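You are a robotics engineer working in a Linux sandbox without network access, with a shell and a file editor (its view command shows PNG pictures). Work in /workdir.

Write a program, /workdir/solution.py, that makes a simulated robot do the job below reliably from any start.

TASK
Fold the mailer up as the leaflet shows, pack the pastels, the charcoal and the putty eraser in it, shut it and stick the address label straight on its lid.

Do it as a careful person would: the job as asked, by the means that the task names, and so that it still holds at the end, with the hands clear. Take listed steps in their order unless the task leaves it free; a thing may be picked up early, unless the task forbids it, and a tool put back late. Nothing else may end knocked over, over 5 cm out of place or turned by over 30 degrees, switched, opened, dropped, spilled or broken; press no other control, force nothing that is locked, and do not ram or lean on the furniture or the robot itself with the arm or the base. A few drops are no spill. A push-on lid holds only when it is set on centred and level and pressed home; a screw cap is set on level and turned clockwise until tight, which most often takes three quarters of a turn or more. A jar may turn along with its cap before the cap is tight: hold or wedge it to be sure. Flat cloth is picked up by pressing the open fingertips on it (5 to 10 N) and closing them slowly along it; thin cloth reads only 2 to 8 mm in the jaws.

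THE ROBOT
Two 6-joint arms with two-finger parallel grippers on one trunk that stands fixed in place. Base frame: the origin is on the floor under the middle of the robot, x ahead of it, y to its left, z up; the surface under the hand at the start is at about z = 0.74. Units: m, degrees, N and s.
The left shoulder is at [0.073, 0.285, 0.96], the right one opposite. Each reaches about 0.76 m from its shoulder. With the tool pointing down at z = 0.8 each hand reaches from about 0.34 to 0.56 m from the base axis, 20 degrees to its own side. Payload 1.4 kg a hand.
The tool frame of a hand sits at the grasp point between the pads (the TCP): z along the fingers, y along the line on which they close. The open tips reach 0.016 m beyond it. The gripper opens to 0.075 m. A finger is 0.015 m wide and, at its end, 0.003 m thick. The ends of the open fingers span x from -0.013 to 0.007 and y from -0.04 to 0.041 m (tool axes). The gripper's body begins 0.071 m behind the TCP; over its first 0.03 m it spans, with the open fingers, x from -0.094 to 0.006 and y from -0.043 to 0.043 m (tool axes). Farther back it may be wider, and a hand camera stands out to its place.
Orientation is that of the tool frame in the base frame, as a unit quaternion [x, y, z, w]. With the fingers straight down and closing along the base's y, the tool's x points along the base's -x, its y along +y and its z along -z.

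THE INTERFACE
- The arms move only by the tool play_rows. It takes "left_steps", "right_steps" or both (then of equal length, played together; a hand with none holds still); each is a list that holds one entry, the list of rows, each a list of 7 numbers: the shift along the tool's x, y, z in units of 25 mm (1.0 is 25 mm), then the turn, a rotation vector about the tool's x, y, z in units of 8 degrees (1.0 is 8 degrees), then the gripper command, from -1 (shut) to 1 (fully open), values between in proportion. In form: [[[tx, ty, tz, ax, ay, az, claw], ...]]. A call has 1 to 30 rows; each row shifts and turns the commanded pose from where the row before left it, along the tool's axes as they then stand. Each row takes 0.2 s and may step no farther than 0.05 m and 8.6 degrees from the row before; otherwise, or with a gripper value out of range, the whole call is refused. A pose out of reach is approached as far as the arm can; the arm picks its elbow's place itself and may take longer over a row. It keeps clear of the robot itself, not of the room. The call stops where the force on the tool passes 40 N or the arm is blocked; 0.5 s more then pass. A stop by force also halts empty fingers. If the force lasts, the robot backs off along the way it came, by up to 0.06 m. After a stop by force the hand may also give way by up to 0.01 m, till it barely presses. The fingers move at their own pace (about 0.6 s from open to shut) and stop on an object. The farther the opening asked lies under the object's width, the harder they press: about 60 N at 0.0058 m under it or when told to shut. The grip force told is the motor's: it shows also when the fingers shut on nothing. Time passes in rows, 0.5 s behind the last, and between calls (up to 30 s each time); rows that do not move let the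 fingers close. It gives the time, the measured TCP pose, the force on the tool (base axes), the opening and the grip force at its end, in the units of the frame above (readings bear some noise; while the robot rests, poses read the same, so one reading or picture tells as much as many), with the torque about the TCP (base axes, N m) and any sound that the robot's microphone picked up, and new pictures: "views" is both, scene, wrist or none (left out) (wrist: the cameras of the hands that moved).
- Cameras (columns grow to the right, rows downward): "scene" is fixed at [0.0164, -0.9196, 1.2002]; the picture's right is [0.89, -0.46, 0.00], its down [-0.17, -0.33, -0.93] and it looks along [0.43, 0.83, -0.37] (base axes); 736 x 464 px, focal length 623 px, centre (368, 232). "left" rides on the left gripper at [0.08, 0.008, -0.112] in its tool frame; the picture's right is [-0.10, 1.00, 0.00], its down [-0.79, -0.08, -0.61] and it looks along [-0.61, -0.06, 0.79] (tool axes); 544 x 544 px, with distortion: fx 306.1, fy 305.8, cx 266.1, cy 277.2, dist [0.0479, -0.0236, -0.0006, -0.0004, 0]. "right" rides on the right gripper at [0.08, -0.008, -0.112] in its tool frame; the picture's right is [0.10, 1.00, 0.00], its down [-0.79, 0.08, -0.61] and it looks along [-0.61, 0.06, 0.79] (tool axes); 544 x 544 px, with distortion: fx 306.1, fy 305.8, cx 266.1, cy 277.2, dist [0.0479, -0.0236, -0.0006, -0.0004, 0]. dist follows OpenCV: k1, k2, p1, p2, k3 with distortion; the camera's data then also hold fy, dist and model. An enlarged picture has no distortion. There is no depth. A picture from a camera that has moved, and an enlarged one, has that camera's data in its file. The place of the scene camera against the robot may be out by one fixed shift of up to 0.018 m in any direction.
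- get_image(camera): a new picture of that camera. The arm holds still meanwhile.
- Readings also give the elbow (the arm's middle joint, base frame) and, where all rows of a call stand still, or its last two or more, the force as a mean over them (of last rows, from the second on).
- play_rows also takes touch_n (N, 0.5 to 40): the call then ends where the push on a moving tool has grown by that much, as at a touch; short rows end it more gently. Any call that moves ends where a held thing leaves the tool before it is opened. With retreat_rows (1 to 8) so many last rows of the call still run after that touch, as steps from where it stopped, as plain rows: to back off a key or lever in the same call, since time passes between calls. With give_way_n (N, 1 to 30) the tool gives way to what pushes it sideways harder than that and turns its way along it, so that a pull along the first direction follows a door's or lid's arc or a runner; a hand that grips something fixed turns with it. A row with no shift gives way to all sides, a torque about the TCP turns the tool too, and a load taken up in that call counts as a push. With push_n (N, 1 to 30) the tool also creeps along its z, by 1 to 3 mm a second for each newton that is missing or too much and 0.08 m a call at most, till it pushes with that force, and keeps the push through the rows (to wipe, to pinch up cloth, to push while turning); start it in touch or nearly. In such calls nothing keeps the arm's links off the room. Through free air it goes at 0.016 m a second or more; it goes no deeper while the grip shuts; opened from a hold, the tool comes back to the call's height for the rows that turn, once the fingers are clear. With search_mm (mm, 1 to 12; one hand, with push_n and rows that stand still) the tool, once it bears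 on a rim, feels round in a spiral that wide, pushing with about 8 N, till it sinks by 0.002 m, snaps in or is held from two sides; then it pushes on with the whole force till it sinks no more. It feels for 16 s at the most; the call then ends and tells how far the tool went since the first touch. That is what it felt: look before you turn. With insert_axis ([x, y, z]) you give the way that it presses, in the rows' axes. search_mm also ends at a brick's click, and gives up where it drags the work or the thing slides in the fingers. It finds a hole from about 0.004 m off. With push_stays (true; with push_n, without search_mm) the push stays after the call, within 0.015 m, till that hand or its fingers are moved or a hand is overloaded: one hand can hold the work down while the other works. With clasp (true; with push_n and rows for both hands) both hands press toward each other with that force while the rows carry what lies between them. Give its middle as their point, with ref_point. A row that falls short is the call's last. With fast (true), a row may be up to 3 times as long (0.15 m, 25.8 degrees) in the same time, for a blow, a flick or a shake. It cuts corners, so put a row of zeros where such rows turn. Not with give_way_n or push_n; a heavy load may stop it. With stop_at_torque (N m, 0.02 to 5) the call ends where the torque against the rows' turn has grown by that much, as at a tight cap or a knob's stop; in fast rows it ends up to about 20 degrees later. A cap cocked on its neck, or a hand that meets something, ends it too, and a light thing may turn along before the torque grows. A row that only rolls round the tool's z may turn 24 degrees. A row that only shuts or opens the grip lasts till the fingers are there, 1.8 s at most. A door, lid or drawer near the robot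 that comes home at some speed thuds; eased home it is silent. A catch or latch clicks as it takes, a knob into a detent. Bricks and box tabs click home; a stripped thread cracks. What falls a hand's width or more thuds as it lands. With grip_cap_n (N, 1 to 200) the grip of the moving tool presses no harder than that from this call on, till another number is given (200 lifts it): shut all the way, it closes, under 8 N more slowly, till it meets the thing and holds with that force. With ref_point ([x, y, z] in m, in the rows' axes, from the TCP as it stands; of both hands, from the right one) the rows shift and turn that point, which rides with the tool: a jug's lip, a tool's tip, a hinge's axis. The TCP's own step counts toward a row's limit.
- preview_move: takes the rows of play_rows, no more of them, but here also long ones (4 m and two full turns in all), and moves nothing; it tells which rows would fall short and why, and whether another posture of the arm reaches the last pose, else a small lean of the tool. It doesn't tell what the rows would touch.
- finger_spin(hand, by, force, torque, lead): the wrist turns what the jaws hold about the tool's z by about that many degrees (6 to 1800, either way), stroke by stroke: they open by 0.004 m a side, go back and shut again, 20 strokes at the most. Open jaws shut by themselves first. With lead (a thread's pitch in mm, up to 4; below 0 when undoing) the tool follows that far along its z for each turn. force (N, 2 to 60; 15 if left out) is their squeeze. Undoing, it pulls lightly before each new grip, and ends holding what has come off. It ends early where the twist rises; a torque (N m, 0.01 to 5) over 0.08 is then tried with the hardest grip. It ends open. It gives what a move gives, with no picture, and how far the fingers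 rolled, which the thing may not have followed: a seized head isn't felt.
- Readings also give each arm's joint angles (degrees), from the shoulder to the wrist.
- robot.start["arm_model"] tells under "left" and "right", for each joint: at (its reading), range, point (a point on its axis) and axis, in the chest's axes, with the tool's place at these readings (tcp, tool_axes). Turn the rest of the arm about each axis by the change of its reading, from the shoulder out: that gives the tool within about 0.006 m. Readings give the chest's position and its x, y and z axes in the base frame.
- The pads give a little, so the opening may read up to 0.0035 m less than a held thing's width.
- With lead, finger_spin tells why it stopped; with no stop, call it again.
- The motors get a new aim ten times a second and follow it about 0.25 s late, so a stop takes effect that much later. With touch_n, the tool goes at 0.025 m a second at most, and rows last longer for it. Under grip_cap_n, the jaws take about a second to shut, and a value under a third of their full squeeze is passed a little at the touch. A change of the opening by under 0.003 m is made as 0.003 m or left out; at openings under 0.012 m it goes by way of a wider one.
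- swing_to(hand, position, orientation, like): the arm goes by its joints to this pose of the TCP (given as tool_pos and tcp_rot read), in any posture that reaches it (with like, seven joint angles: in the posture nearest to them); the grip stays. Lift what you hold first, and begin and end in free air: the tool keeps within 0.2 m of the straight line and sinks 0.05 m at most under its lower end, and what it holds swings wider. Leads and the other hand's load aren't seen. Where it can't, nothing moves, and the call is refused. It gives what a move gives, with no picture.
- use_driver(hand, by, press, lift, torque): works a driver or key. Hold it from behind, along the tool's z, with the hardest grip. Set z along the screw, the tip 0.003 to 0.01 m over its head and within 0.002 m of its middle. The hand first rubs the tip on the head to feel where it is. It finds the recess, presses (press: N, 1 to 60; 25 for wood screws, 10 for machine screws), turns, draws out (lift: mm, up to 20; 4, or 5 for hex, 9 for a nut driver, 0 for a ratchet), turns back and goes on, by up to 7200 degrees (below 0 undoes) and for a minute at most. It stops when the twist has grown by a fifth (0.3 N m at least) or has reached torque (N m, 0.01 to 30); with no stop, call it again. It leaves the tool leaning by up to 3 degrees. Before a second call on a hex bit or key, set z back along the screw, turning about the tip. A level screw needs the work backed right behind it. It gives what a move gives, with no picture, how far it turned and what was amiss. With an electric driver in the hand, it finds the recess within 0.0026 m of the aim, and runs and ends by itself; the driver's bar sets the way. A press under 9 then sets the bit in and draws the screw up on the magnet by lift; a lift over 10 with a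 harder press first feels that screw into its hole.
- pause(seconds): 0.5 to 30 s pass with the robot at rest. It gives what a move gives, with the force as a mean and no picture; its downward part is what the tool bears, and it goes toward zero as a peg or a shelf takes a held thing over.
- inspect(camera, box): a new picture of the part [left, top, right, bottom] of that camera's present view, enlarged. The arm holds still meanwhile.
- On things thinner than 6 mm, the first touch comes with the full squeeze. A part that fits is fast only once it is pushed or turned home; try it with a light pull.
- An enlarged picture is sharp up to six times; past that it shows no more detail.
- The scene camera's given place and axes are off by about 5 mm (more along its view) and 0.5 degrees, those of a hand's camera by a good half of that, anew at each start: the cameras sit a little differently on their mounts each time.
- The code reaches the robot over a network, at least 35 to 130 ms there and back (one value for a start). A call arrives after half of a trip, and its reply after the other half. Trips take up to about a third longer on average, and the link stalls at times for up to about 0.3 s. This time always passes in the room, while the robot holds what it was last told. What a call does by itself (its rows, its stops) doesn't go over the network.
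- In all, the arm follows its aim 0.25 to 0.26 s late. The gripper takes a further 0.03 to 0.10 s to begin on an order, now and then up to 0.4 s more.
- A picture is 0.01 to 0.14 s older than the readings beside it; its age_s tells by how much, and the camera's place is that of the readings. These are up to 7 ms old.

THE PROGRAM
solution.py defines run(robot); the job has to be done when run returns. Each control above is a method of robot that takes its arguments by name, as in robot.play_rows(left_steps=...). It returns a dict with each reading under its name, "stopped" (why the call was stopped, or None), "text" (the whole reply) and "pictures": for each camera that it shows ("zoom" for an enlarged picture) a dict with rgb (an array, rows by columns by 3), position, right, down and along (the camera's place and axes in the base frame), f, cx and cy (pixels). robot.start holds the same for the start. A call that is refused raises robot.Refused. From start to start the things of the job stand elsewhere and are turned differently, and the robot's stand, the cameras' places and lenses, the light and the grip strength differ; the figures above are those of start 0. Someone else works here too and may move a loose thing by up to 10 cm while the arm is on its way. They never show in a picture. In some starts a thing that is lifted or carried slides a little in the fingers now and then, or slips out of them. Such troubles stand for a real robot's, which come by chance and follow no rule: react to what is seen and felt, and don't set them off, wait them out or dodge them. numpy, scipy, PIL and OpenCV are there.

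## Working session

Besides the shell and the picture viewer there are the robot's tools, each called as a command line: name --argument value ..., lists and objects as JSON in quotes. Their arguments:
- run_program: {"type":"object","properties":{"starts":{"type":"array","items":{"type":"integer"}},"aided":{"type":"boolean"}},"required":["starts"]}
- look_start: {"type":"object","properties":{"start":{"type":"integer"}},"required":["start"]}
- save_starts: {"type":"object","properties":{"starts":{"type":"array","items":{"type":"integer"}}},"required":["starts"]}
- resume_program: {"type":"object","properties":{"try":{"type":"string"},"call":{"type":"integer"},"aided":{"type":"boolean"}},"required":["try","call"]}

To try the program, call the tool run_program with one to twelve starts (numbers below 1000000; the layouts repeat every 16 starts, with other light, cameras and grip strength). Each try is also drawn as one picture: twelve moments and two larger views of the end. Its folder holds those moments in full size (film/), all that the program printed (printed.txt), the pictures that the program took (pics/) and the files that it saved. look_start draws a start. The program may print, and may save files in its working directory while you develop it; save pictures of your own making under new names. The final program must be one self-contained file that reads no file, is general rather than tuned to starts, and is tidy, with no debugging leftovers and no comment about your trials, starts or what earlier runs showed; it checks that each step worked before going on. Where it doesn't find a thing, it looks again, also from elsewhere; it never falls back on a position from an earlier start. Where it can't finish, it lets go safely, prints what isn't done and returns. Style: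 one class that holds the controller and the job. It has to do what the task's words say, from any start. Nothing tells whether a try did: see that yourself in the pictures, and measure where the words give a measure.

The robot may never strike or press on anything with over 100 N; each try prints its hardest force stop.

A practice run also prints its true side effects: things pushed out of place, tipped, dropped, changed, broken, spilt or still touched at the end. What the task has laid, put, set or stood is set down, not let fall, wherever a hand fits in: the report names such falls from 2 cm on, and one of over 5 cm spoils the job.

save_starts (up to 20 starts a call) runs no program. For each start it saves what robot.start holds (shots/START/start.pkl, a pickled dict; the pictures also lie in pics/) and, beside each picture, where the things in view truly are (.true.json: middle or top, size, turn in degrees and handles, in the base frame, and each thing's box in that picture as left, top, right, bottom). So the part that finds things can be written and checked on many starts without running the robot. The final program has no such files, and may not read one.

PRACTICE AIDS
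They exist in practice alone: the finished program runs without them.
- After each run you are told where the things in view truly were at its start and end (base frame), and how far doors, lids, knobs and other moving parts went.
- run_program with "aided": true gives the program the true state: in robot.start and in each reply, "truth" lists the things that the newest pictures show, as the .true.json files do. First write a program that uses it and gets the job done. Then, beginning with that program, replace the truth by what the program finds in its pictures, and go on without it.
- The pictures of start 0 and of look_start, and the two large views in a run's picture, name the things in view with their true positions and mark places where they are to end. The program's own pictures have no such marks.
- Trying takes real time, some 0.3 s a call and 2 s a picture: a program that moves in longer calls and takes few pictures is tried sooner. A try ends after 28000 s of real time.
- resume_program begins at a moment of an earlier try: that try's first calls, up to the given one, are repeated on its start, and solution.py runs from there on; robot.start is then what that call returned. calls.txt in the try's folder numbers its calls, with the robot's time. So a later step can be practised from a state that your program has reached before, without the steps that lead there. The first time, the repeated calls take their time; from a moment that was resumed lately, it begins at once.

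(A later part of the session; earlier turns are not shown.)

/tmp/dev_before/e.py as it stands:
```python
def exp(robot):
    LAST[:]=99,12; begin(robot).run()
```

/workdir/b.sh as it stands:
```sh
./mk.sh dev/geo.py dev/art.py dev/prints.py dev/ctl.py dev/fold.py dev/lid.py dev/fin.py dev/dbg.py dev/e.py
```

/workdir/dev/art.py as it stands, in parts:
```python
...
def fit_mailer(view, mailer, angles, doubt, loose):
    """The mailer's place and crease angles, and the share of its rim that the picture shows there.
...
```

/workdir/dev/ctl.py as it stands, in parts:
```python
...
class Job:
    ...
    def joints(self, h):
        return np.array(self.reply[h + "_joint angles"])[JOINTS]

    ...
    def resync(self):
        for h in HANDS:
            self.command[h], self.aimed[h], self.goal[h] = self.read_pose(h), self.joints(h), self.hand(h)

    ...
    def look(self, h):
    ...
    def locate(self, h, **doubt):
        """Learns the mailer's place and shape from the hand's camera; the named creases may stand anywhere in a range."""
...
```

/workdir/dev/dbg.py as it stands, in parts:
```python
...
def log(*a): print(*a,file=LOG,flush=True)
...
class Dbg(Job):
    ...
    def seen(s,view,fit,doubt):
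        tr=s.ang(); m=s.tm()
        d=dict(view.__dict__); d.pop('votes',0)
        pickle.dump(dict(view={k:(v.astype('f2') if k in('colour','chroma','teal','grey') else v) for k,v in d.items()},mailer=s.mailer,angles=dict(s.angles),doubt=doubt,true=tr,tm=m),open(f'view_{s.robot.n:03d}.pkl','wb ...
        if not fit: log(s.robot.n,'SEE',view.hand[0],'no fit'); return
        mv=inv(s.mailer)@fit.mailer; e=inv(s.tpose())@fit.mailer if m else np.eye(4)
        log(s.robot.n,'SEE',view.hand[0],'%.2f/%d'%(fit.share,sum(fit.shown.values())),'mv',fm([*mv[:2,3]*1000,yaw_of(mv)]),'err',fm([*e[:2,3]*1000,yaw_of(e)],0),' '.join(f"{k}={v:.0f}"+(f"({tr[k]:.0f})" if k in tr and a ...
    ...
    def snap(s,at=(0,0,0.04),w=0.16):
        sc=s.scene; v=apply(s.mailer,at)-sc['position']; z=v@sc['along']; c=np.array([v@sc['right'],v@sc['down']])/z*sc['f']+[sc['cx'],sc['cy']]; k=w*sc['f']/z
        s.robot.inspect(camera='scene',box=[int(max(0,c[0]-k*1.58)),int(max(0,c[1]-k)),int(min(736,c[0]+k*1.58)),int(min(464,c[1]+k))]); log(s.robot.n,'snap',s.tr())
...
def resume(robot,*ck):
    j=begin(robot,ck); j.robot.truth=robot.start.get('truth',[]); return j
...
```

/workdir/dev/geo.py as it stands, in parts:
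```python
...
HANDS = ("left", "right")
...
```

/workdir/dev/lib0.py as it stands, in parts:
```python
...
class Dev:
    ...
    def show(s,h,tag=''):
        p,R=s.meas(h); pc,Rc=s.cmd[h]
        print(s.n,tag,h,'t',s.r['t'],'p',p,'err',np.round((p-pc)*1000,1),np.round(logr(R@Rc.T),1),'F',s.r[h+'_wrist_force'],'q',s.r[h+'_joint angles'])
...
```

```bash
cd /workdir && cat dev/fin.py; cat dev/dbg.py; cat dev/e.py
```

```text
    # ------------------------------------------------------------ the goods

    def present_tray(self):
        """Slides the open mailer to where the right hand can load it."""
        self.home = flat_pose(0.39, np.clip(self.label[1, 3] - 0.355, -0.025, 0), -90)
        self.clamp("left" if self.mailer[1, 3] > 0 else "right")
        self.release(*HANDS)
        self.side_view("right", lid=(-45, 15))

    def grip_for(self, name, top):
        """A grip that the right hand can take with the thing in view: its turn on the thing's top, the hand's pose in
        that turned frame, and the thing's size along and across the fingers."""
        length, width, height = PRINTS[name].size
        for lean in (8, -12) if length < 60 else (8, 0):
            for yaw in (90, 270, 0, 180) if length < 60 else (0, 180):
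                grip = SimpleNamespace(turn=pose(R=rz(yaw)), size=(width, length) if yaw % 180 else (length, width),
                                       pose=hand_at(np.array([PACKING[name][0], 0, 4.5 - height]) * MM, ry(lean) @ down(0)))
                goal = top @ grip.turn @ grip.pose
                if (goal @ MOUNTS["right"])[0, 3] > PLATFORM_FRONT and self.can_reach("right", goal):
                    return grip
        raise Unfinished(f"the {name} can't be reached")

    def feel_down(self, h, level):
        """Lowers the fingertips until they, or what they hold, touch down at about this level, and takes the load off."""
        low = shifted(self.goal[h], (level - 6 * MM - apply(self.hand(h), POINT)[2]) * UP)
        self.move({h: shifted(low, 18 * MM * UP)}, speed=0.1)
        self.move({h: low}, speed=0.04, rest=1)
        self.move({h: shifted(low, max(apply(self.hand(h), POINT)[2] - level + 6 * MM, 0) * UP)})

    def take_hold(self, name, top, grip, beyond=0.0):
        """Shuts the fingers on a thing's sides, so far (mm) `beyond` the grip's place, and gives the hand's pose."""
        h, relative = "right", grip.turn @ shifted(grip.pose, (beyond * MM, 0, 0))
        self.glide({h: shifted(top @ grip.turn @ grip.pose, 60 * MM * UP)}, jaws=75)
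        self.move({h: shifted(self.goal[h], -32 * MM * UP)}, rest=2)
        top = self.sight(h, name, top, least=0.5, reach=20, swing=12)
        require(top is not None, f"the camera has lost the {name}")
        self.move({h: shifted(top @ relative, 22 * MM * UP)}, jaws=grip.size[1] + 23, rest=1)
        self.settle(h, self.goal[h], within=1.5 * MM, tries=2)
        self.feel_down(h, BOARD)
        self.move({h: shifted(self.goal[h], 3 * MM * UP)})
        self.jaws(h, 0, grip_cap_n=PACKING[name][1], rest=7)
        self.note(h, 'gripped')
        return top @ relative

    def make_room(self, name, top, grip):
        """Where other goods lie too near a thing for the fingers, slides it away by a free end; gives its top's new pose."""
        h, (length, width), frame = "right", grip.size, top @ grip.turn @ pose((PACKING[name][0] * MM, 0, 0))
        here = np.clip(top[:2, 3], np.min(GOODS_PLACES, 0), np.max(GOODS_PLACES, 0))
        others = {other: self.search(h, other, [here], top[2, 3], least=0.55, reach=120)
                  for other in list(PACKING)[list(PACKING).index(name) + 1:]}
        rims = np.vstack([np.empty((0, 3))] + [apply(inv(frame) @ T, rim(other)[0]) / MM
                                               for other, T in others.items() if T is not None])

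        def room(beyond):
            near = rims[np.abs(rims[:, 0] - beyond + 3) < 15, 1]
            return np.array([np.min(s * near[s * near > 0] - width / 2, initial=48) for s in (-1, 1)])

        if room(0).min() > 19:
            return top
        places = np.linspace(2 - length / 2, length / 2 - 2, 30) - PACKING[name][0]
        self.take_hold(name, top, grip, max(places, key=lambda beyond: min(room(beyond).min(), 20) - abs(beyond) / 100))
        aside = frame[:3, 1] * np.diff(room(0)) / 2 * MM
        self.move({h: shifted(self.goal[h], aside + 2 * MM * UP)}, speed=0.04, rest=1)
        self.note(h, 'aside')
        self.jaws(h, width + 9, grip_cap_n=200, rest=2)
        self.move({h: shifted(self.goal[h], 60 * MM * UP)})
        return shifted(top, aside)

    def put_in(self, name, top):
        """Carries a thing over the mailer's side and sets it on the floor, the hand leaning away from the nearer wall."""
        h, grip, (end, row) = "right", self.grip_for(name, top), PACKING[name][2]
        length, width = grip.size
        place = self.mailer @ pose(np.array([end + length / 2, row, 2 + PRINTS[name].size[2]]) * MM, rx(row / 2.2))
        over = place @ pose(98 * MM * UP) @ grip.pose

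        def check_hold():
            if self.gap(h) < 10 * MM:
                self.set_down = None
            require(abs(self.gap(h) / MM - width) < 6, f"the fingers don't hold the {name}")

        around = self.take_hold(name, self.make_room(name, top, grip), grip)
        self.set_down = h, around
        self.move({h: shifted(around, (TABLE + 0.12 - around[2, 3]) * UP)}, speed=0.1)
        check_hold()
        self.glide({h: shifted(over, self.mailer[:3, 0] * (0.28 - (end + length / 2) * MM))})
        check_hold()
        self.move({h: over}, rest=1)
        self.note(h, 'over')
        self.set_down = h, place @ grip.pose
        self.settle(h, over, within=1.5 * MM, tries=2)
        self.move({h: shifted(self.goal[h], place[:3, 2] * -72 * MM)}, speed=0.1)
        check_hold()
        self.feel_down(h, TABLE + 9 * MM)
        self.note(h, 'set')
        self.jaws(h, width + 9, grip_cap_n=200, rest=2)
        self.set_down = None
        self.move({h: shifted(self.goal[h], place[:3, 2] * 98 * MM)})

    def pack(self, name):
        h, height = "right", PRINTS[name].size[2] * MM
        top = self.search(h, name, GOODS_PLACES, BOARD + height)
        if top is not None and (np.abs(inv(self.mailer) @ top)[:2, 3] > (0.095, 0.06)).any():
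            self.put_in(name, top)
        self.side_view(h, lid=(-45, 15))
        self.glide({h: self.facing((95, -25, 275), (15, 0, 20))}, jaws=75, rest=2)
        top = self.sight(h, name, self.mailer @ pose((CARD + height) * UP), least=0.45, reach=70)
        require(top is not None, f"the {name} can't be seen in the mailer")
        x, y = (inv(self.mailer) @ top)[:2, 3] / MM
        self.say('in mailer', round(x), round(y))
        if name == "charcoal" and -4 < y < 32:
            self.nudge_back(x, y - PRINTS[name].size[1] / 2)

    def nudge_back(self, x, face):
        """Slides what has been set down to the back wall, which leaves the front of the floor free."""
        h, R = "right", ry(8) @ down(0)
        self.hover(h, (x, face - 15), R, jaws=0)
        self.move({h: self.at((x, face - 15, 32), R)}, rest=1)
        self.move({h: [self.at((x, face - 15, 9), R), self.at((x, 23, 9), R)]}, speed=0.04, rest=1)
        self.note(h, 'nudged')
        self.move({h: [self.at((x, 0, z), R) for z in (20, 130)]})
        self.side_view(h, lid=(-45, 15))

    # ------------------------------------------------------------ the label

    def find_label(self):
        places = LABEL_PLACES if self.label is None else [self.label[:2, 3]] + LABEL_PLACES
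        label = self.search("left", "label", places, FEEDER, swing=24)
        require(label is not None, "the label can't be found")
        self.label = label

    def on_label(self, pitch=46, twist=0):
        """How the left hand is turned on the label: where that lies near the robot's body, it leans away from this."""
        return rx(pitch) @ rz(twist) @ ry(np.interp(self.label[0, 3], (0.315, 0.34), (-38, -30))) @ down(0)

    def take_label(self):
        """Pinches the end that overhangs the feeder and lifts the label off."""
        def by(y, z, steeper=0):
            return self.label @ hand_at(np.array([-4, y, z]) * MM, self.on_label(pitch - steeper, twist), CORNER)

        way_in = (-36, 70, 6), (-43, 34, 6), (-45, 14, 6), (-37, 0)
        self.find_label()
        self.jaws("left", 50, rest=1)
        for pitch, twist in LABEL_GRIPS:
            if self.can_reach("left", *(shifted(by(*row), (-5 * MM, 0, 0)) for row in way_in)):
                break
        self.glide({"left": by(*way_in[0])})
        self.move({"left": by(*way_in[1])}, speed=0.08, rest=2)
        seen = fit_label(self.look("left"), [self.label], np.array([10 * MM] * 3 + [0.04] * 3))
        require(seen is not None, "the label isn't where it was seen")
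        self.say('label off', (apply(inv(self.label) @ seen, (0, -0.04, 0)) - (0, -0.04, 0)) / MM, pitch, twist)
        self.label = shifted(self.label, apply(seen, (0, -0.04, 0)) - apply(self.label, (0, -0.04, 0)))
        self.move({"left": [by(*row) for row in way_in[2:]]}, speed=0.05, rest=1)
        self.settle("left", self.goal["left"], within=1.5 * MM, tries=2)
        self.note("left", 'at label', CORNER)
        self.jaws("left", 40)
        self.set_down = "left", by(-38, 14)
        self.move({"left": [by(-37, 3), by(-37, 10)]}, jaws=[18, 0], speed=0.01, rest=3)
        self.note("left", 'label pinched', CORNER)
        self.move({"left": [by(-34, 35), by(-20, 80), by(-10, 125)]}, speed=0.05)

    def lay_label(self):
        """Measures how the label hangs in the fingers, sets its far edge on the lid and lays it down from there."""
        def holding(y, z):
            return self.at((7, y, 72 + z), self.on_label(), CORNER)

        pinched = inv(holding(0, 0)) @ self.mailer @ pose(np.array([11, 0, 72]) * MM, rx(-54.5))
        hangs = [pinched @ pose(R=rz(angle)) @ pose((0, 37 * MM, 0)) for angle in (0, -12, 12, -24, 24)]
        spread = np.array([6 * MM, 5 * MM, 2 * MM, 0.04, 0.02, 0.12])
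        self.glide({"left": holding(-25, 125)})
        for y in (-25, -10, -35):
            self.move({"left": holding(y, 92)}, speed=0.06, rest=3)
            seen = fit_label(self.look("right"), [self.hand("left") @ T for T in hangs], spread, free=84)
            if seen is not None:
                break
        require(seen is not None, "the label isn't in the fingers")
        slip = inv(self.hand("left") @ hangs[0]) @ seen
        self.say('slip', slip[:3, 3] / MM, yaw_of(slip))
        mend = hangs[0] @ inv(flat_pose(*slip[:2, 3], yaw_of(slip), 0)) @ inv(hangs[0])
        way = [holding(y, z) @ mend for y, z in LAYING]
        self.move({"left": way[:2]}, speed=0.04, rest=2)
        self.note("left", 'ready', CORNER)
        lag = apply(way[1], CORNER) - apply(self.hand("left"), CORNER)
        way = [shifted(T, lag) for T in way[2:] if self.over_lid(T)]
        self.move({"left": way}, speed=0.03, rest=1)
        self.set_down = None
        self.note("left", 'laid', CORNER)
        R = rx(5) @ ry(28) @ down(0)
        self.glide({"right": self.at((50, 30, 125), R)}, jaws=0)
        self.dab((5, 30), R)
        self.jaws("left", 16, rest=3)
        self.move({"left": [shifted(way[-1], self.mailer[:3, :3] @ k * MM) for k in ((0, -42, 2), (0, -48, 54))]}, speed=0.04)
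        self.park("left")
        self.lift_off("right", height=90)

    def over_lid(self, T):
        """Whether a hand in this pose keeps clear of the shut mailer."""
        points = np.vstack([(hull[:, None] * u + hull * (1 - u)).reshape(-1, 3) for hull in hand_hulls(0.016) for u in (0.25, 0.5)])
        return not (np.abs(apply(inv(self.mailer) @ T, points)) < (0.098, 0.057, 0.069)).all(1).any()

    def dab(self, spot, R):
        z = 72 + 0.04 * spot[1] + 7 * abs(R[2, 0])
        self.move({"right": self.at((*spot, z + 12), R)}, speed=0.1)
        self.move({"right": [self.at((*spot, z - 1), R), self.pressing("right", (*spot, z), R, -9 * UP)]}, speed=0.05, rest=1)

    def label_on_lid(self):
        self.glide({"right": self.facing((200, 20, 260), (13, 10, 85))}, jaws=75, rest=2)
        return self.sight("right", "label", self.mailer @ pose(72 * MM * UP), least=0.15, reach=40, swing=30)

    def stick_label(self):
        self.home = flat_pose(0.39, 0.04, -102)
        self.slide_home(75, 74, within=14)
        if self.label_on_lid() is None:
            self.tried(self.locate, "right")
            self.take_label()
            self.lay_label()

    def press_label(self):
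        """Presses the label on from its far end to its near one, and checks how it lies."""
        R = rx(8) @ ry(12) @ down(0)
        self.glide({"right": self.at((11, 40, 100), R)}, jaws=0)
        for y in np.linspace(47.5, -47.5, 6):
            for x in (11, -13, 35):
                self.dab((x, y), R)
                self.move({"right": shifted(self.hand("right"), 10 * MM * UP)})
            self.note("right", 'dab')
        self.lift_off("right", height=150)
        label = self.label_on_lid()
        require(label is not None, "the label isn't seen on the lid")
        self.say('on lid', (inv(self.mailer) @ label)[:2, 3] / MM, yaw_of(inv(self.mailer) @ label))
        require(abs(yaw_of(inv(self.mailer) @ label)) < 8, "the label lies askew")
        self.park("right")

    # ------------------------------------------------------------ the whole job

    def stand_back(self, h):
        """Opens a hand a little and takes it up and away, leaning it as the arm's reach asks."""
        self.withdraw(h, opening=self.gap(h) / MM + 12, by=15)
        R = (inv(self.mailer) @ self.hand(h))[:3, :3]
        point = (self.tip(h) - 50 * R[:, 2]) * (1, 1, 0) + 175 * UP
        goals = [self.at(point, rx(lean) @ R) for lean in (0, 15, 30)]
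        self.glide({h: max(goals, key=lambda T: min(any_inverse(self.chain[h], self.errors[h], T)[1], 3))})

    def let_go(self, keep=()):
        """Sets down what a hand carries and takes the hands clear, but for one that has a panel to `keep`."""
        if self.set_down:
            (h, T), self.set_down = self.set_down, None
            self.move({h: [shifted(T, max(0.0, self.goal[h][2, 3] - T[2, 3]) * UP), T]}, speed=0.08)
        for h in sorted(HANDS, key=lambda h: h in self.holding):
            if h not in self.holding and np.abs(self.aimed[h] - PARKED).max() > 1 and self.tip(h)[2] < 165:
                self.stand_back(h)
            if self.holding.get(h) not in keep or not MM < self.gap(h) < 9 * MM:
                self.release(h)

    def look_again(self, creases):
        """Finds the mailer anew, and how the creases that were last worked on stand."""
        doubt = {name: (-45, 125) for name in creases if name not in self.locked}
        for h in HANDS if any(name.endswith("L") for name in creases) else HANDS[::-1]:
            if h not in self.holding:
                if self.tried(self.side_view, h, **doubt):
                    return
                self.park(h)

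    def tried(self, action, *args, **options):
        try:
            action(*args, **options)
            return True
        except (Unfinished, self.robot.Refused, np.linalg.LinAlgError) as trouble:
            print("Trouble:", trouble)
            self.troubled(trouble)
            return False

    def attempt(self, step, creases):
        for keep in [("front", "lid")] * 2 + [()] * 3:
            if self.tried(step):
                return True
            if self.mailer is not None:
                if not self.tried(self.let_go, keep):
                    self.tried(self.let_go)
                self.tried(self.look_again, creases)
        return False

    def steps(self):
        """The job: each step's name, its method and the creases that it works on."""
        h, g = HANDS if self.home is None or self.label[1, 3] > min(0.355, self.label[0, 3]) else HANDS[::-1]
        H, G = h[0].upper(), g[0].upper()
        return [("find the mailer", self.survey, []),
                ("lay the blank square", self.square_up, []),
                ("fold up the front wall", partial(self.front_wall, h), ["front"]),
                ("fold in one front ear", partial(self.front_ear, g), ["front", "fear" + G]),
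                ("fold in the other front ear", partial(self.front_ear, h), ["front", "fear" + H]),
                ("fold up the back wall", partial(self.back_wall, h), ["back", "lid"]),
                ("roll in one side", partial(self.side, h), ["back", "lid", "outer" + H, "inner" + H]),
                ("roll in the other side", partial(self.side, g), ["outer" + G, "inner" + G]),
                ("set the mailer ready", self.present_tray, ["lid"]),
                *[(f"pack the {name}", partial(self.pack, name), ["lid"]) for name in PACKING],
                ("fold the tuck flap", self.fold_tuck, ["lid", "tuck"]),
                ("fold the right wing", partial(self.fold_wing, "right"), ["lid", "wingR"]),
                ("fold the left wing", partial(self.fold_wing, "left"), ["lid", "wingL"]),
                ("shut the lid", self.shut, ["lid"]),
                ("lay the label on the lid", self.stick_label, []),
                ("press the label on", self.press_label, [])]

    def run(self, first=0):
        for i in range(first, len(self.steps())):
            name, step, creases = self.steps()[i]
            self.starting(i, name)
            if not self.attempt(step, creases):
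                print("Not done:", "; ".join(name for name, _, _ in self.steps()[i:]))
                return
        print("The mailer is folded, packed, shut and labelled.")

import pickle, os, time, traceback, glob
np.set_printoptions(precision=3, suppress=True, linewidth=200)
LOG=open('log.txt','w')
def log(*a): print(*a,file=LOG,flush=True)
SHORT={'front wall':'front','back wall':'back','lid':'lid','tuck flap':'tuck'}
for _s,_t in(('left','L'),('right','R')):
    for _a,_b in(('front ear','fear'),('back ear','bear'),('outer wall','outer'),('wall top','top'),('inner wall','inner'),('lid wing','wing')): SHORT[f'{_s} {_a}']=_b+_t
def fm(v,n=1): return ','.join(f'{x:.{n}f}' for x in v)
WATCH={}; LAST=[99,99]; SNAP={}; PEEK={}; STEP={}; STOP=[]
class Counted:
    def __init__(s,robot,n=0): s.r=robot; s.n=n; s.start=robot.start; s.Refused=robot.Refused; s.truth=robot.start.get('truth',[])
    def __getattr__(s,k):
        def f(**kw):
            s.n+=1
            r=getattr(s.r,k)(**kw)
            if 'truth' in r: s.truth=r['truth']
            for t in s.truth:
                n=SHORT.get(t['name'][7:])
                if n in WATCH and 'now' in t and abs(t['now']-WATCH[n])>0.9:
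                    WATCH[n]=t['now']; log('   ~',s.n,n,t['now'],'<'.join(f.name for f in traceback.extract_stack()[::-1][2:5]))
            if k!='preview_move':
                ex=[l for l in r['text'].split('\n') if not l.startswith(('left_','right_','chest','t:','left joints','right joints','taken')) and 'times; it has' not in l and 'stops so far' not in l and l.strip()]
                if ex or r['stopped']: log('   #',s.n,k,r['stopped'] or '',' | '.join(ex)[:260])
            elif 'short' in r['text']: log('   #',s.n,'preview',r['text'][-230:].replace('\n',' '))
            return r
        return f
class Dbg(Job):
    def ck(s,tag):
        d={k:v for k,v in s.__dict__.items() if k!='robot' and not callable(v)}; d['reply']={k:v for k,v in s.reply.items() if k!='pictures'}
        pickle.dump((s.robot.n,d),open(f'ck_{tag}.pkl','wb'))
    def note(s,h,tag,local=(0,0,TIP)):
        s.show(h,tag,local); s.ck('c%d'%s.robot.n)
        if tag in PEEK:
            for g in HANDS:
                v=s.look(g); s.seen(v,fit_mailer(v,s.mailer,s.angles,PEEK[tag],['wingL','wingR']),PEEK[tag])
        if tag in SNAP: s.snap(*SNAP.pop(tag))
        if tag in STOP: raise SystemError(tag)
    def starting(s,i,name):
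        log('=====',i,name,'call',s.robot.n,'t',s.reply['t'],time.strftime('%H:%M:%S')); s.ck(str(i))
        if i>=LAST[0]: raise SystemError('last')
    def troubled(s,e):
        log(s.robot.n,'TROUBLE',str(e)[:160],[f"{f.name}:{f.lineno}" for f in traceback.extract_tb(e.__traceback__)][1:]); LAST[1]-=1
        if LAST[1]<0: raise SystemError('troubles')
    def say(s,*a): log(s.robot.n,*a)
    def sighted(s,name,T,score):
        t=thing(s,name); log(s.robot.n,'SIGHT',name,'%.2f'%score,fm([*T[:2,3]*1000,yaw_of(T)],0),t and 'true '+fm([*np.array(t['centre'])*1000,t['yaw'],t['tilt']],0))
    def seen(s,view,fit,doubt):
        tr=s.ang(); m=s.tm()
        d=dict(view.__dict__); d.pop('votes',0)
        pickle.dump(dict(view={k:(v.astype('f2') if k in('colour','chroma','teal','grey') else v) for k,v in d.items()},mailer=s.mailer,angles=dict(s.angles),doubt=doubt,true=tr,tm=m),open(f'view_{s.robot.n:03d}.pkl','wb'))
        if not fit: log(s.robot.n,'SEE',view.hand[0],'no fit'); return
        mv=inv(s.mailer)@fit.mailer; e=inv(s.tpose())@fit.mailer if m else np.eye(4)
        log(s.robot.n,'SEE',view.hand[0],'%.2f/%d'%(fit.share,sum(fit.shown.values())),'mv',fm([*mv[:2,3]*1000,yaw_of(mv)]),'err',fm([*e[:2,3]*1000,yaw_of(e)],0),' '.join(f"{k}={v:.0f}"+(f"({tr[k]:.0f})" if k in tr and abs(tr[k]-v)>2 else '') for k,v in fit.angles.items() if k in doubt or (k in tr and abs(tr[k]-v)>3)))
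    def turning(s,paths,states,**o):
        n=STEP.get(len(states),0)
        if not n: return Job.turning(s,paths,states,**o)
        for i in range(0,len(states),n):
            Job.turning(s,{h:p[i:i+n] for h,p in paths.items()},states[i:i+n],**{k:(v[i:i+n] if isinstance(v,list) else v) for k,v in o.items()})
            h=list(paths)[0]; s.note(h,'st%d'%(i//n),(0,SIDE[h]*s.gap(h)/2,TIP))
            if 'st%d'%(i//n) in STOP: raise Unfinished('stop')
    def tpose(s):
        m=s.tm(); return flat_pose(m['centre'][0],m['centre'][1],m['yaw'])
    def follow(s):
        "truth-aided update of mailer pose and angles"
        s.take(s.robot.play_rows(left_steps=[[[0,0,0,0,0,0,s.opening['left']/37.5-1]]],views='scene'))
        T=s.tpose()
        if 'off' not in s.__dict__: s.off=s.mailer@inv(T)
        s.mailer=s.off@T; s.angles.update(s.ang())
    def ang(s):
        return {SHORT[t['name'][7:]]:t['now'] for t in s.robot.truth if 'moves' in t and t['name'][7:] in SHORT}
    def tm(s):
        for t in s.robot.truth:
            if t['name']=='mailer': return t
    def mm(s,m):
        if not m: return ''
        t=f"M({m['centre'][0]},{m['centre'][1]},{m['centre'][2]},{m['yaw']},t{m['tilt']}) "
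        if t==s.__dict__.get('_m'): return ''
        s._m=t; return t
    def tr(s):
        m=s.tm(); old=s.__dict__.setdefault('_a',{}); new={k:v for k,v in sorted(s.ang().items()) if abs(v-old.get(k,0))>0.7}; old.update(new)
        return s.mm(m)+' '.join(f'{k}={v:.0f}' for k,v in new.items())
    def show(s,h,tag='',local=(0,0,TIP)):
        T=s.hand(h); M=inv(s.mailer); p=apply(M@T,local)*1000; g=apply(M@s.goal[h],local)*1000
        log(s.robot.n,tag,h[0],'p',fm(p),'d',fm(g-p,0),'F',fm(M[:3,:3]@s.force(h),0),'g%.0f'%(s.gap(h)*1000),s.tr())
    def snap(s,at=(0,0,0.04),w=0.16):
        sc=s.scene; v=apply(s.mailer,at)-sc['position']; z=v@sc['along']; c=np.array([v@sc['right'],v@sc['down']])/z*sc['f']+[sc['cx'],sc['cy']]; k=w*sc['f']/z
        s.robot.inspect(camera='scene',box=[int(max(0,c[0]-k*1.58)),int(max(0,c[1]-k)),int(min(736,c[0]+k*1.58)),int(min(464,c[1]+k))]); log(s.robot.n,'snap',s.tr())
def begin(robot,ck=None):
    if ck is None:
        j=Dbg(Counted(robot)); j.scene={k:v for k,v in robot.start['pictures']['scene'].items() if k!='rgb'}; return j
    n,d=pickle.load(open(sorted(glob.glob(f'/workdir/runs/{ck[0]}*/ck_{ck[1]}.pkl'),key=len)[0],'rb')); j=Dbg.__new__(Dbg); j.carrier=None; j.adrift=set(); j.__dict__.update(d); j.robot=Counted(robot,n); return j
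def run(robot):
    try: exp(robot)
    except Exception as e: log("EXC",repr(e)[:200],[f"{f.name}:{f.lineno}" for f in traceback.extract_tb(e.__traceback__)][1:])
def ori(az,tx=0,ty=0):
    "mailer-frame orientation: camera side toward azimuth az, then top leaned by tx toward +x, ty toward +y"
    z=-unit([np.tan(np.radians(tx)),np.tan(np.radians(ty)),1]); ax=np.cross((0,0,-1),z); n=np.linalg.norm(ax)
    R=aim((0,0,-1),(np.cos(np.radians(az)),np.sin(np.radians(az)),0))
    return (turn(ax/n,np.degrees(np.arcsin(n))) if n>1e-9 else np.eye(3))@R
def wz(j,h,local=POINT,w=50):
    c=apply(inv(j.mount[h]),local); u,v=c[:2]/c[2]*306+(266,277)
    j.robot.inspect(camera=h,box=[int(max(0,u-w)),int(max(0,v-w)),int(min(544,u+w)),int(min(544,v+w))])
def cheat(j):
    m=j.tm(); j.mailer=flat_pose(m['centre'][0],m['centre'][1],m['yaw'])
def cs(t): return np.cos(np.radians(t)),np.sin(np.radians(t))
def refind(j,h):
    v=j.look(h); T,H,share=fit_blank(v,j.mailer); T=v.T@T; j.mailer=flat_pose(T[0,3],T[1,3],yaw_of(T)); log('refind %.2f'%share,fm(T[:3,3]*1000),'%.1f'%yaw_of(T),j.tr())
def thing(j,name):
    for t in j.robot.truth:
        if t['name']==name: return t
def lab(j,tag,name='label'):
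    t=thing(j,name); log(j.robot.n,tag,t and {k:v for k,v in t.items() if k not in('name','box')})
def preview(j,h,Ts):
    q,m=any_inverse(j.chain[h],j.errors[h],Ts[0])
    if m<1: return 'ik'
    qs=list(np.linspace(j.aimed[h],q,11)[1:])
    for T in Ts[1:]: qs.append(inverse(j.chain[h],j.errors[h],T,qs[-1])[0])
    t=j.robot.r.preview_move(**{h+'_steps':[j.rows(h,qs,[40]*len(qs))]})['text']
    return t

def resume(robot,*ck):
    j=begin(robot,ck); j.robot.truth=robot.start.get('truth',[]); return j
def auto(robot,pattern):
    "resume from the checkpoint that matches robot.start"
    best=None
    for f in glob.glob('/workdir/runs/'+pattern):
        r=pickle.load(open(f,'rb'))[1]['reply']
        e=sum(np.abs(np.subtract(r[h+'_joint angles'],robot.start[h+'_joint angles'])).sum() for h in HANDS)+abs(r['t']-robot.start['t'])
        if best is None or e<best[0]: best=e,f
    log('auto',best); f=best[1]
    return resume(robot,f.split('/')[3],os.path.basename(f)[3:-4])
def exp(robot): LAST[:]=7,2; begin(robot).run()
```

```bash
cd /workdir && ls runs/124_start168 runs/124_start175 runs/125_start168 | head -60; sed -n 55,110p runs/124_start168/calls.txt | cut -c1-200
```

```text
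runs/124_start168:
calls.txt
film.png
printed.txt
solution.py

runs/124_start175:
calls.txt
film.png
printed.txt
solution.py

runs/125_start168:
calls.txt
ck_0.pkl
ck_1.pkl
ck_2.pkl
ck_3.pkl
ck_4.pkl
ck_5.pkl
ck_6.pkl
ck_7.pkl
ck_c100.pkl
ck_c104.pkl
ck_c105.pkl
ck_c106.pkl
ck_c108.pkl
ck_c116.pkl
ck_c124.pkl
ck_c125.pkl
ck_c127.pkl
ck_c128.pkl
ck_c129.pkl
ck_c138.pkl
ck_c139.pkl
ck_c141.pkl
ck_c142.pkl
ck_c143.pkl
ck_c144.pkl
ck_c154.pkl
ck_c155.pkl
ck_c163.pkl
ck_c167.pkl
ck_c169.pkl
ck_c170.pkl
ck_c175.pkl
ck_c176.pkl
ck_c186.pkl
ck_c187.pkl
ck_c188.pkl
ck_c190.pkl
ck_c195.pkl
ck_c196.pkl
ck_c197.pkl
ck_c199.pkl
ck_c212.pkl
ck_c213.pkl
ck_c215.pkl
ck_c216.pkl
ck_c217.pkl
55 119.6 s swing_to
56 120.4 s swing_to
57 123.7 s play_rows
58 123.8 s get_image
59 127.2 s play_rows
60 132.7 s play_rows
61 134.3 s play_rows
62 134.5 s get_image
63 135.9 s play_rows
64 136.9 s play_rows
65 138.0 s play_rows
66 139.0 s play_rows
67 140.0 s play_rows
68 142.3 s play_rows
69 143.1 s play_rows
70 150.0 s play_rows
71 151.4 s play_rows
72 154.9 s play_rows
73 164.0 s pause
74 166.2 s play_rows
75 167.1 s play_rows
76 169.9 s play_rows
77 170.1 s get_image
78 173.4 s play_rows
79 178.4 s play_rows
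80 180.1 s play_rows
81 182.3 s play_rows
82 187.4 s play_rows
83 187.5 s get_image
84 189.2 s play_rows
85 190.4 s play_rows
86 194.9 s play_rows
87 215.5 s pause
88 217.3 s play_rows
89 218.6 s play_rows
90 223.6 s play_rows
91 225.7 s play_rows
92 228.1 s play_rows
93 228.3 s get_image
94 231.6 s play_rows
95 234.8 s play_rows
96 235.0 s get_image
97 237.6 s play_rows
98 239.2 s play_rows
99 241.5 s play_rows
100 246.5 s play_rows
101 246.7 s get_image
102 249.4 s play_rows
103 250.8 s play_rows
104 255.3 s play_rows
105 275.9 s pause
106 277.7 s play_rows
107 279.0 s play_rows
108 284.0 s play_rows
109 286.1 s play_rows
110 288.5 s play_rows
```

```bash
cd /workdir && sed -n '/===== 2/,/===== 3/p' runs/125_start168/log.txt | cut -c1-220; echo; for d in runs/123_start* runs/125_start* runs/11[0-9]_start*; do [ -f $d/log.txt ] || continue; grep -q '===== 2' $d/log.txt || continue; echo -n "$(basename $d) "; sed -n '/===== 2/,/===== 3/p' $d/log.txt | grep -E 'pried|SEE' | sed -E 's/.*(pried . p [^ ]*).* (F [^ ]*).*(front=[0-9]+).*/\1 \2 \3;/; s/.*SEE.*(front=[0-9()]+).*/\1/' | grep -v SEE | tr '\n' ' '; echo; done | head -50
```

```text
===== 2 fold up the front wall call 40 t 89.3 20:01:17
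44 SEE l 0.89/177 mv 2.3,2.6,-0.2 err 5,13,-1 
47 touch l p -39.4,-129.0,-1.5 d 2,2,-2 F -3,-4,9 g74 M(0.365,0.083,0.742,-89.0,t0) 
48 down l p -44.0,-133.7,-5.8 d -10,-25,-3 F -2,-2,24 g74 
50 pinned l p -45.2,-61.8,-5.7 d -11,-24,-11 F -4,-7,35 g72 
51 lifted l p -44.3,-59.3,-3.7 d -10,-14,-8 F -2,-4,29 g72 front=7
52 pried l p -41.4,-55.4,-1.7 d -7,33,-23 F 2,0,27 g67 M(0.365,0.083,0.741,-89.0,t0) front=38
53 held l p -35.3,-83.0,21.3 d -9,29,-28 F 1,1,28 g67 M(0.365,0.083,0.742,-89.0,t0) 
57 SEE l 0.95/214 mv -2.2,0.2,-0.1 err 3,12,-1 front=17
61 hold r p 49.8,18.7,-3.3 d 27,-17,-24 F 4,-4,27 g0 M(0.367,0.084,0.741,-89.0,t0) front=18
63 SEE l 0.89/128 mv 1.6,0.1,-0.2 err 5,11,-1 front=17
67 folded l p -26.7,-1.2,32.4 d -11,-13,-11 F -0,-1,8 g0 fearL=-49 fearR=-49 front=152
68 let go l p -29.6,-55.5,99.4 d -2,-5,-3 F 1,2,-1 g0 fearL=-26 fearR=-26 front=91
73 SEE r 0.90/467 mv -1.8,0.6,0.1 err 4,12,-1 front=91
===== 3 fold in one front ear call 73 t 188.9 20:03:14

123_start156 pried l p -43.7,-56.9,-5.0 F 1,3,22 front=2; front=3 pried l p -44.4,-61.7,-1.5 F 2,1,27 front=39; front=18 front=18 front=92 
123_start157 pried l p -43.5,-55.7,-1.6 F 4,-1,27 front=38; front=18 front=17 front=91 
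123_start158 pried l p -46.4,-59.6,-1.9 F 2,2,25 front=38; front=17 front=17 front=91 
123_start159 pried l p -46.1,-57.7,-5.5 F 2,1,23 front=2; front=3 pried l p -46.6,-61.2,-2.6 F 3,2,29 front=41; front=19 front=20 front=92 
123_start160 pried r p 46.5,-62.7,-2.5 F -1,1,27 front=37; front=16 front=15 front=91 
123_start161 pried l p -44.2,-61.4,-1.9 F 2,3,26 front=37; front=16 front=16 front=92 
123_start162 pried r p 44.7,-61.3,-1.4 F -3,1,28 front=37; front=16 front=16 front=92 
123_start163 pried l p -44.4,-58.4,-1.9 F 2,3,27 front=37; front=16 front=16 front=91 
123_start164 pried l p -44.4,-60.2,-1.6 F 2,0,25 front=37; front=17 front=17 front=92 
123_start165 pried l p -45.4,-59.4,-1.2 F 2,0,27 front=37; front=17 front=17 front=92 
123_start166 pried l p -45.1,-61.0,-1.2 F 3,2,25 front=36; front=16 front=17 front=92 
123_start167 pried r p 44.9,-58.0,-2.7 F -5,-1,24 front=38; front=17 front=18 front=92 
125_start168 pried l p -41.4,-55.4,-1.7 F 2,0,27 front=38; front=17 front=17 front=91 
125_start173 pried l p -43.0,-56.5,-2.2 F 2,0,27 front=37; front=17 front=17 front=91 
125_start175 pried l p -46.7,-61.8,-1.9 F 2,0,25 front=37; front=17 front=17 front=92 
110_start112 pried r p 44.1,-53.4,-5.7 F -1,1,21 front=8; front=7 pried r p 47.1,-61.4,-2.0 F -3,1,26 front=45; front=22 front=22 front=92 
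110_start113 pried l p -45.7,-63.7,-1.3 F 1,3,27 front=37; front=16 front=16 front=91 
110_start114 front=10 front=10 front=50 front=50 front=50 front=91 
110_start115 
110_start116 pried l p -44.1,-61.0,-1.1 F 3,2,26 front=38; front=17 front=17 front=92 
110_start117 pried l p -45.5,-59.8,-1.7 F 2,1,27 front=37; front=17 front=18 front=92 
110_start118 pried l p -44.5,-53.1,-5.4 F 2,-0,20 front=5; front=5 pried l p -44.7,-59.5,-1.9 F 4,2,25 front=43; front=21 front=21 front=91 
110_start119 pried r p 46.2,-59.4,-2.5 F -4,-0,25 front=38; front=18 front=18 front=92 
110_start122 pried l p -45.9,-60.3,-2.4 F 1,0,25 front=37; front=17 front=17 front=92 
110_start123 pried l p -44.7,-57.9,-1.7 F 1,1,25 front=38; front=18 front=18 front=92 
110_start125 pried l p -44.1,-55.8,-1.9 F 3,-0,26 front=37; front=17 front=17 front=92 
110_start127 pried l p -47.7,-61.7,-2.0 F 2,1,26 front=37; front=17 front=17 front=92 
111_start115 
112_start115 pried l p -43.8,-59.6,-0.1 F 2,2,30 front=38; front=17 front=17 front=93 
113_start120 pried l p -41.8,-55.5,-1.5 F 2,-3,22 front=39; front=18 front=18 front=91 
113_start121 pried l p -46.3,-60.4,-1.9 F 2,-0,25 front=37; front=17 front=17 front=92 
113_start124 pried l p -45.0,-58.7,-4.7 F 1,2,24 front=0; pried l p -44.6,-55.5,-4.8 F 0,2,22 front=2; front=2 pried l p -44.6,-62.0,-1.4 F 1,2,27 front=39; front=18 front=18 front=92 
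113_start126 pried l p -46.0,-60.3,-2.1 F 4,3,25 front=37; front=17 front=17 front=92 
113_start129 pried l p -44.8,-65.8,-1.7 F 1,4,30 front=36; front=15 front=15 front=92 
113_start130 pried r p 45.0,-60.1,-1.2 F -2,2,27 front=37; front=17 front=16 front=92 
113_start131 pried l p -43.7,-58.6,-1.0 F 2,1,25 front=38; front=17 front=17 front=91 
113_start133 pried l p -45.6,-60.1,-2.1 F 2,0,27 front=38; front=18 front=18 front=91 
113_start135 pried r p 45.8,-58.7,-2.2 F -4,-1,26 front=38; front=18 front=17 front=91 
113_start136 pried l p -43.5,-56.0,-1.6 F 3,2,26 front=39; front=18 front=18 front=91 
113_start138 pried l p -45.1,-61.3,-1.6 F 2,1,27 front=37; front=18 front=17 front=93 
113_start142 pried l p -45.3,-57.9,-2.0 F 2,0,25 front=38; front=18 front=17 front=92 
117_start144 pried r p 45.8,-60.8,-2.1 F -3,1,26 front=37; front=17 front=16 front=92 
117_start145 pried l p -44.3,-64.0,-1.0 F 3,4,29 front=37; front=15 front=15 front=92 
117_start146 pried r p 45.4,-59.8,-2.3 F -2,1,25 front=37; front=16 front=16 front=92 
117_start147 pried l p -44.2,-58.2,-1.7 F 2,1,25 front=37; front=17 front=17 front=91 
117_start148 pried l p -46.1,-54.1,-5.1 F 2,2,21 front=2; front=2 pried l p -43.8,-61.0,-0.9 F 2,1,26 front=40; front=18 front=18 front=91 
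117_start149 pried l p -44.8,-58.3,-1.3 F 2,1,26 front=37; front=16 front=16 front=92 
117_start150 pried l p -45.2,-58.8,-1.5 F 2,1,24 front=37; front=17 front=17 front=91 
117_start151 pried r p 45.7,-58.7,-2.7 F -4,-1,24 front=38; front=18 front=18 front=91 
117_start152 pried l p -39.2,-55.2,-1.5 F 2,3,24 front=39; front=18 front=18 front=90 
```

```bash
cd /workdir && sed -n 36,56p runs/124_start168/calls.txt | tr '\n' ';'; cat runs/124_start168/printed.txt | cut -c1-250; cat > dev/e.py <<'EOF'
def exp(robot):
    j=resume(robot,'125_start168','2'); j.reply=robot.start; j.resync()
    for h in HANDS: j.opening[h]=0
    for h in HANDS: j.show(h,'probe')
    j.snap((0,-0.06,0.02),0.12)
    for h in HANDS:
        v=j.look(h); j.seen(v,fit_mailer(v,j.mailer,j.angles,{'front':(0,100)},[]),{'front':(0,100)})
    for h in HANDS: j.show(h,'probe')
EOF
./b.sh
```

```text
36 82.6 s play_rows;37 84.6 s play_rows;38 86.8 s play_rows;39 90.2 s play_rows;40 90.4 s get_image;41 93.4 s play_rows;42 98.9 s play_rows;43 100.5 s play_rows;44 100.7 s get_image;45 102.1 s play_rows;46 103.1 s play_rows;47 104.2 s play_rows;48 106.4 s play_rows;49 107.2 s play_rows;50 108.4 s play_rows;51 110.2 s play_rows;52 111.0 s play_rows;53 113.7 s play_rows;54 118.8 s play_rows;55 119.6 s swing_to;56 120.4 s swing_to;Trouble: stopped in row 1 (left hand): the force on the tool passed its limit at 45 N (the readings are from after the stop); the commanded pose is now the measured one
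Trouble: the front wall doesn't stand
Trouble: the front wall doesn't stand
Trouble: the front wall doesn't stand
Trouble: the front wall doesn't stand
Not done: fold up the front wall; fold in one front ear; fold in the other front ear; fold up the back wall; roll in one side; roll in the other side; set the mailer ready; pack the charcoal; pack the pastels; pack the putty eraser; fold the tuck fla
built
```

resume_program --try "124_start168" --call 85 --aided true

```text
start 168: the program ran to its end; ended at 191 s after 3 calls; force stops 1, the hardest at 45 N; side effects: kit mailer is still touched; picture: runs/126_start168/film.png
truly, at the start (base frame, m): mailer middle [0.415, 0.09, 0.741], turned -90.0 degrees; pastels middle [0.46, -0.344, 0.757], turned -123.0 degrees; mailer inside top [0.419, 0.09, 0.743], turned -90.0 degrees; charcoal middle [0.399, -0.3, 0.756], turned -129.0 degrees; putty eraser middle [0.341, -0.271, 0.756], turned -118.0 degrees; label middle [0.398, 0.43, 0.815], turned -90.0 degrees; mailer front wall middle [0.321, 0.09, 0.741], turned to 0.0 degrees (shut 90.0, open 0.0); mailer right inner wall middle [0.416, -0.121, 0.741], turned to 0.0 degrees (shut 90.0, open 0.0); mailer right front ear middle [0.323, -0.031, 0.741], turned to -0.0 degrees (shut 90.0, open 0.0); mailer right wall top middle [0.416, -0.083, 0.741], turned to 0.0 degrees (shut 90.0, open 0.0); mailer left front ear middle [0.322, 0.212, 0.741], turned to -0.0 degrees (shut 90.0, open 0.0); picking board middle [0.407, -0.306, 0.744], turned -126.0 degrees; mailer right outer wall middle [0.416, -0.044, 0.741], turned to -0.0 degrees (shut 90.0, open 0.0); mailer left outer wall middle [0.415, 0.224, 0.741], turned to -0.0 degrees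 (shut 90.0, open 0.0); mailer left wall top middle [0.415, 0.263, 0.741], turned to 0.0 degrees (shut 90.0, open 0.0); mailer right back ear middle [0.509, -0.031, 0.741], turned to 0.0 degrees (shut 90.0, open 0.0)
truly, at the end (base frame, m): mailer middle [0.367, 0.084, 0.741], turned -90.0 degrees; pastels middle [0.46, -0.344, 0.757], turned -123.0 degrees; mailer inside top [0.371, 0.084, 0.743], turned -90.0 degrees; charcoal middle [0.399, -0.3, 0.756], turned -129.0 degrees; putty eraser middle [0.341, -0.271, 0.756], turned -118.0 degrees; mailer right outer wall middle [0.367, -0.05, 0.742], turned to 0.4 degrees (shut 90.0, open 0.0); mailer front wall middle [0.273, 0.083, 0.748], turned to 11.0 degrees (shut 90.0, open 0.0); mailer back wall middle [0.461, 0.084, 0.741], turned to 0.0 degrees (shut 90.0, open 0.0); mailer right back ear middle [0.46, -0.037, 0.742], turned to 0.1 degrees (shut 90.0, open 0.0); mailer right wall top middle [0.368, -0.089, 0.742], turned to 0.2 degrees (shut 90.0, open 0.0); mailer right front ear middle [0.275, -0.038, 0.748], turned to 0.0 degrees (shut 90.0, open 0.0); mailer left front ear middle [0.273, 0.205, 0.748], turned to 0.0 degrees (shut 90.0, open 0.0); mailer right inner wall middle [0.368, -0.127, 0.742], turned to -0.0 degrees (shut 90.0, open 0.0); mailer lid middle [0.554, 0.085, 0.741], turned to -0.0 degrees (shut 90.0, open 0.0); mailer right lid wing middle [0.555, -0.029, 0.742], turned to 0.0 degrees (shut 90.0, open 0.0); mailer left outer wall middle [0.366, 0.218, 0.742], turned to 0.4 degrees (shut 90.0, open 0.0)
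truly, parts that move: mailer front wall turns from 90 (shut) to 0 (open) degrees: 0 at the start, 0 to 37 on the way, 11 at the end; mailer right inner wall turns from 90 (shut) to 0 (open) degrees: 0 at the start, 0 to 0 on the way, -0 at the end; mailer right front ear turns from 90 (shut) to 0 (open) degrees: -0 at the start, -0 to -0 on the way, 0 at the end; mailer right wall top turns from 90 (shut) to 0 (open) degrees: 0 at the start, 0 to 0.3 on the way, 0.2 at the end; mailer left front ear turns from 90 (shut) to 0 (open) degrees: -0 at the start, -0 to -0 on the way, 0 at the end; mailer right outer wall turns from 90 (shut) to 0 (open) degrees: -0 at the start, -0 to 0.6 on the way, 0.4 at the end; mailer left outer wall turns from 90 (shut) to 0 (open) degrees: -0 at the start, -0 to 0.6 on the way, 0.4 at the end; mailer left wall top turns from 90 (shut) to 0 (open) degrees: 0 at the start, 0 to 0.3 on the way, 0.2 at the end
```

```bash
cd /workdir && cat runs/126_start168/log.txt | cut -c1-300; ls runs/126_start168/pics runs/126_start168/film
```

```text
40 probe l p -21.0,-166.7,44.6 d 0,0,0 F -1,1,2 g0 M(0.367,0.084,0.741,-90.0,t0) front=11
40 probe r p 46.1,19.3,-2.9 d 0,0,0 F 4,-4,25 g0 
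41 snap 
42 SEE l 0.89/136 mv 5.3,3.6,-1.0 err 9,12,-0 front=10
43 SEE r 0.51/176 mv 7.7,-0.8,-0.5 err 11,8,0 front=8(11)
43 probe l p -21.0,-166.7,44.6 d 0,0,0 F -1,1,2 g0 
43 probe r p 46.1,19.3,-2.9 d 0,0,0 F 4,-4,25 g0 
runs/126_start168/film:
00_0s.png
01_18s.png
02_36s.png
03_62s.png
04_74s.png
05_87s.png
06_99s.png
07_110s.png
08_127s.png
09_150s.png
10_173s.png
11_191s.png

runs/126_start168/pics:
110_zoom.json
110_zoom.png
111_left.json
111_left.png
112_right.json
112_right.png
```

```bash
cd /workdir && cat > dev/e.py <<'EOF'
def exp(robot):
    j=resume(robot,'125_start168','c61'); j.reply=robot.start; j.resync()
    for h in HANDS: j.opening[h]=0
    for h in HANDS: j.show(h,'probe'); log(h,j.joints(h))
    j.angles['front']=11
    M=j.mailer.copy()
    for k in range(3):
        j.mailer=M; j.angles['front']=11
        j.locate('left',front=(0,100))
EOF
./b.sh; ls runs/125_start168 | grep c6
```

```text
built
ck_c61.pkl
ck_c67.pkl
ck_c68.pkl
```

resume_program --try "124_start168" --call 82 --aided true

```text
start 168: the program ran to its end; ended at 189 s after 3 calls; force stops 1, the hardest at 45 N; side effects: kit mailer is still touched; picture: runs/127_start168/film.png
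truly, at the start (base frame, m): mailer middle [0.415, 0.09, 0.741], turned -90.0 degrees; pastels middle [0.46, -0.344, 0.757], turned -123.0 degrees; mailer inside top [0.419, 0.09, 0.743], turned -90.0 degrees; charcoal middle [0.399, -0.3, 0.756], turned -129.0 degrees; putty eraser middle [0.341, -0.271, 0.756], turned -118.0 degrees; label middle [0.398, 0.43, 0.815], turned -90.0 degrees; mailer front wall middle [0.321, 0.09, 0.741], turned to 0.0 degrees (shut 90.0, open 0.0); mailer right inner wall middle [0.416, -0.121, 0.741], turned to 0.0 degrees (shut 90.0, open 0.0); mailer right front ear middle [0.323, -0.031, 0.741], turned to -0.0 degrees (shut 90.0, open 0.0); mailer right wall top middle [0.416, -0.083, 0.741], turned to 0.0 degrees (shut 90.0, open 0.0); mailer left front ear middle [0.322, 0.212, 0.741], turned to -0.0 degrees (shut 90.0, open 0.0); picking board middle [0.407, -0.306, 0.744], turned -126.0 degrees; mailer right outer wall middle [0.416, -0.044, 0.741], turned to -0.0 degrees (shut 90.0, open 0.0); mailer left outer wall middle [0.415, 0.224, 0.741], turned to -0.0 degrees (shut 90.0, open 0.0); mailer left wall top middle [0.415, 0.263, 0.741], turned to 0.0 degrees (shut 90.0, open 0.0); mailer right back ear middle [0.509, -0.031, 0.741], turned to 0.0 degrees (shut 90.0, open 0.0)
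truly, at the end (base frame, m): mailer middle [0.367, 0.084, 0.741], turned -90.0 degrees; pastels middle [0.46, -0.344, 0.757], turned -123.0 degrees; mailer inside top [0.371, 0.084, 0.743], turned -90.0 degrees; charcoal middle [0.399, -0.3, 0.756], turned -129.0 degrees; putty eraser middle [0.341, -0.271, 0.756], turned -118.0 degrees; mailer right outer wall middle [0.367, -0.05, 0.742], turned to 0.4 degrees (shut 90.0, open 0.0); mailer back wall middle [0.461, 0.084, 0.741], turned to 0.0 degrees (shut 90.0, open 0.0); mailer right back ear middle [0.46, -0.037, 0.742], turned to 0.1 degrees (shut 90.0, open 0.0); mailer right wall top middle [0.368, -0.089, 0.742], turned to 0.2 degrees (shut 90.0, open 0.0); mailer front wall middle [0.273, 0.083, 0.748], turned to 11.0 degrees (shut 90.0, open 0.0); mailer right front ear middle [0.275, -0.038, 0.748], turned to 0.0 degrees (shut 90.0, open 0.0); mailer right inner wall middle [0.368, -0.127, 0.742], turned to -0.0 degrees (shut 90.0, open 0.0); mailer lid middle [0.554, 0.085, 0.741], turned to -0.0 degrees (shut 90.0, open 0.0); mailer right lid wing middle [0.555, -0.029, 0.742], turned to 0.0 degrees (shut 90.0, open 0.0); mailer left outer wall middle [0.366, 0.218, 0.742], turned to 0.4 degrees (shut 90.0, open 0.0); mailer left front ear middle [0.273, 0.205, 0.748], turned to 0.0 degrees (shut 90.0, open 0.0)
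truly, parts that move: mailer front wall turns from 90 (shut) to 0 (open) degrees: 0 at the start, 0 to 37 on the way, 11 at the end; mailer right inner wall turns from 90 (shut) to 0 (open) degrees: 0 at the start, 0 to 0 on the way, -0 at the end; mailer right front ear turns from 90 (shut) to 0 (open) degrees: -0 at the start, -0 to -0 on the way, 0 at the end; mailer right wall top turns from 90 (shut) to 0 (open) degrees: 0 at the start, 0 to 0.3 on the way, 0.2 at the end; mailer left front ear turns from 90 (shut) to 0 (open) degrees: -0 at the start, -0 to -0 on the way, 0 at the end; mailer right outer wall turns from 90 (shut) to 0 (open) degrees: -0 at the start, -0 to 0.6 on the way, 0.4 at the end; mailer left outer wall turns from 90 (shut) to 0 (open) degrees: -0 at the start, -0 to 0.6 on the way, 0.4 at the end; mailer left wall top turns from 90 (shut) to 0 (open) degrees: 0 at the start, 0 to 0.3 on the way, 0.2 at the end
```

```bash
cd /workdir && cat runs/127_start168/log.txt | cut -c1-300; ls runs/127_start168/pics
```

```text
61 probe l p -22.3,-149.4,148.2 d 0,0,0 F 1,4,0 g0 M(0.367,0.084,0.741,-90.0,t0) front=11
left [ 36.1  -7.  129.8  46.4  63.7 -39.9]
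61 probe r p 45.7,17.0,-2.4 d 0,0,0 F 4,-3,27 g0 
right [ 40.   42.8 105.7   5.3  65.  -45.3]
62 SEE l 0.87/111 mv 2.7,-1.5,-0.8 err 6,10,-1 front=9
63 SEE l 0.87/111 mv 2.9,-1.4,-0.8 err 6,10,-1 front=9
64 SEE l 0.87/111 mv 2.9,-1.4,-0.7 err 6,10,-1 front=9
107_left.json
107_left.png
108_left.json
108_left.png
109_left.json
109_left.png
```

```bash
cd /workdir && cat > dev/e.py <<'EOF'
def exp(robot):
    log(robot.start['stopped']); log(robot.start['text'])
    j=resume(robot,'125_start168','c53'); j.reply=robot.start
    for h in HANDS: j.show(h,'probe'); log(h,j.joints(h))
EOF
./b.sh
```

```text
built
```

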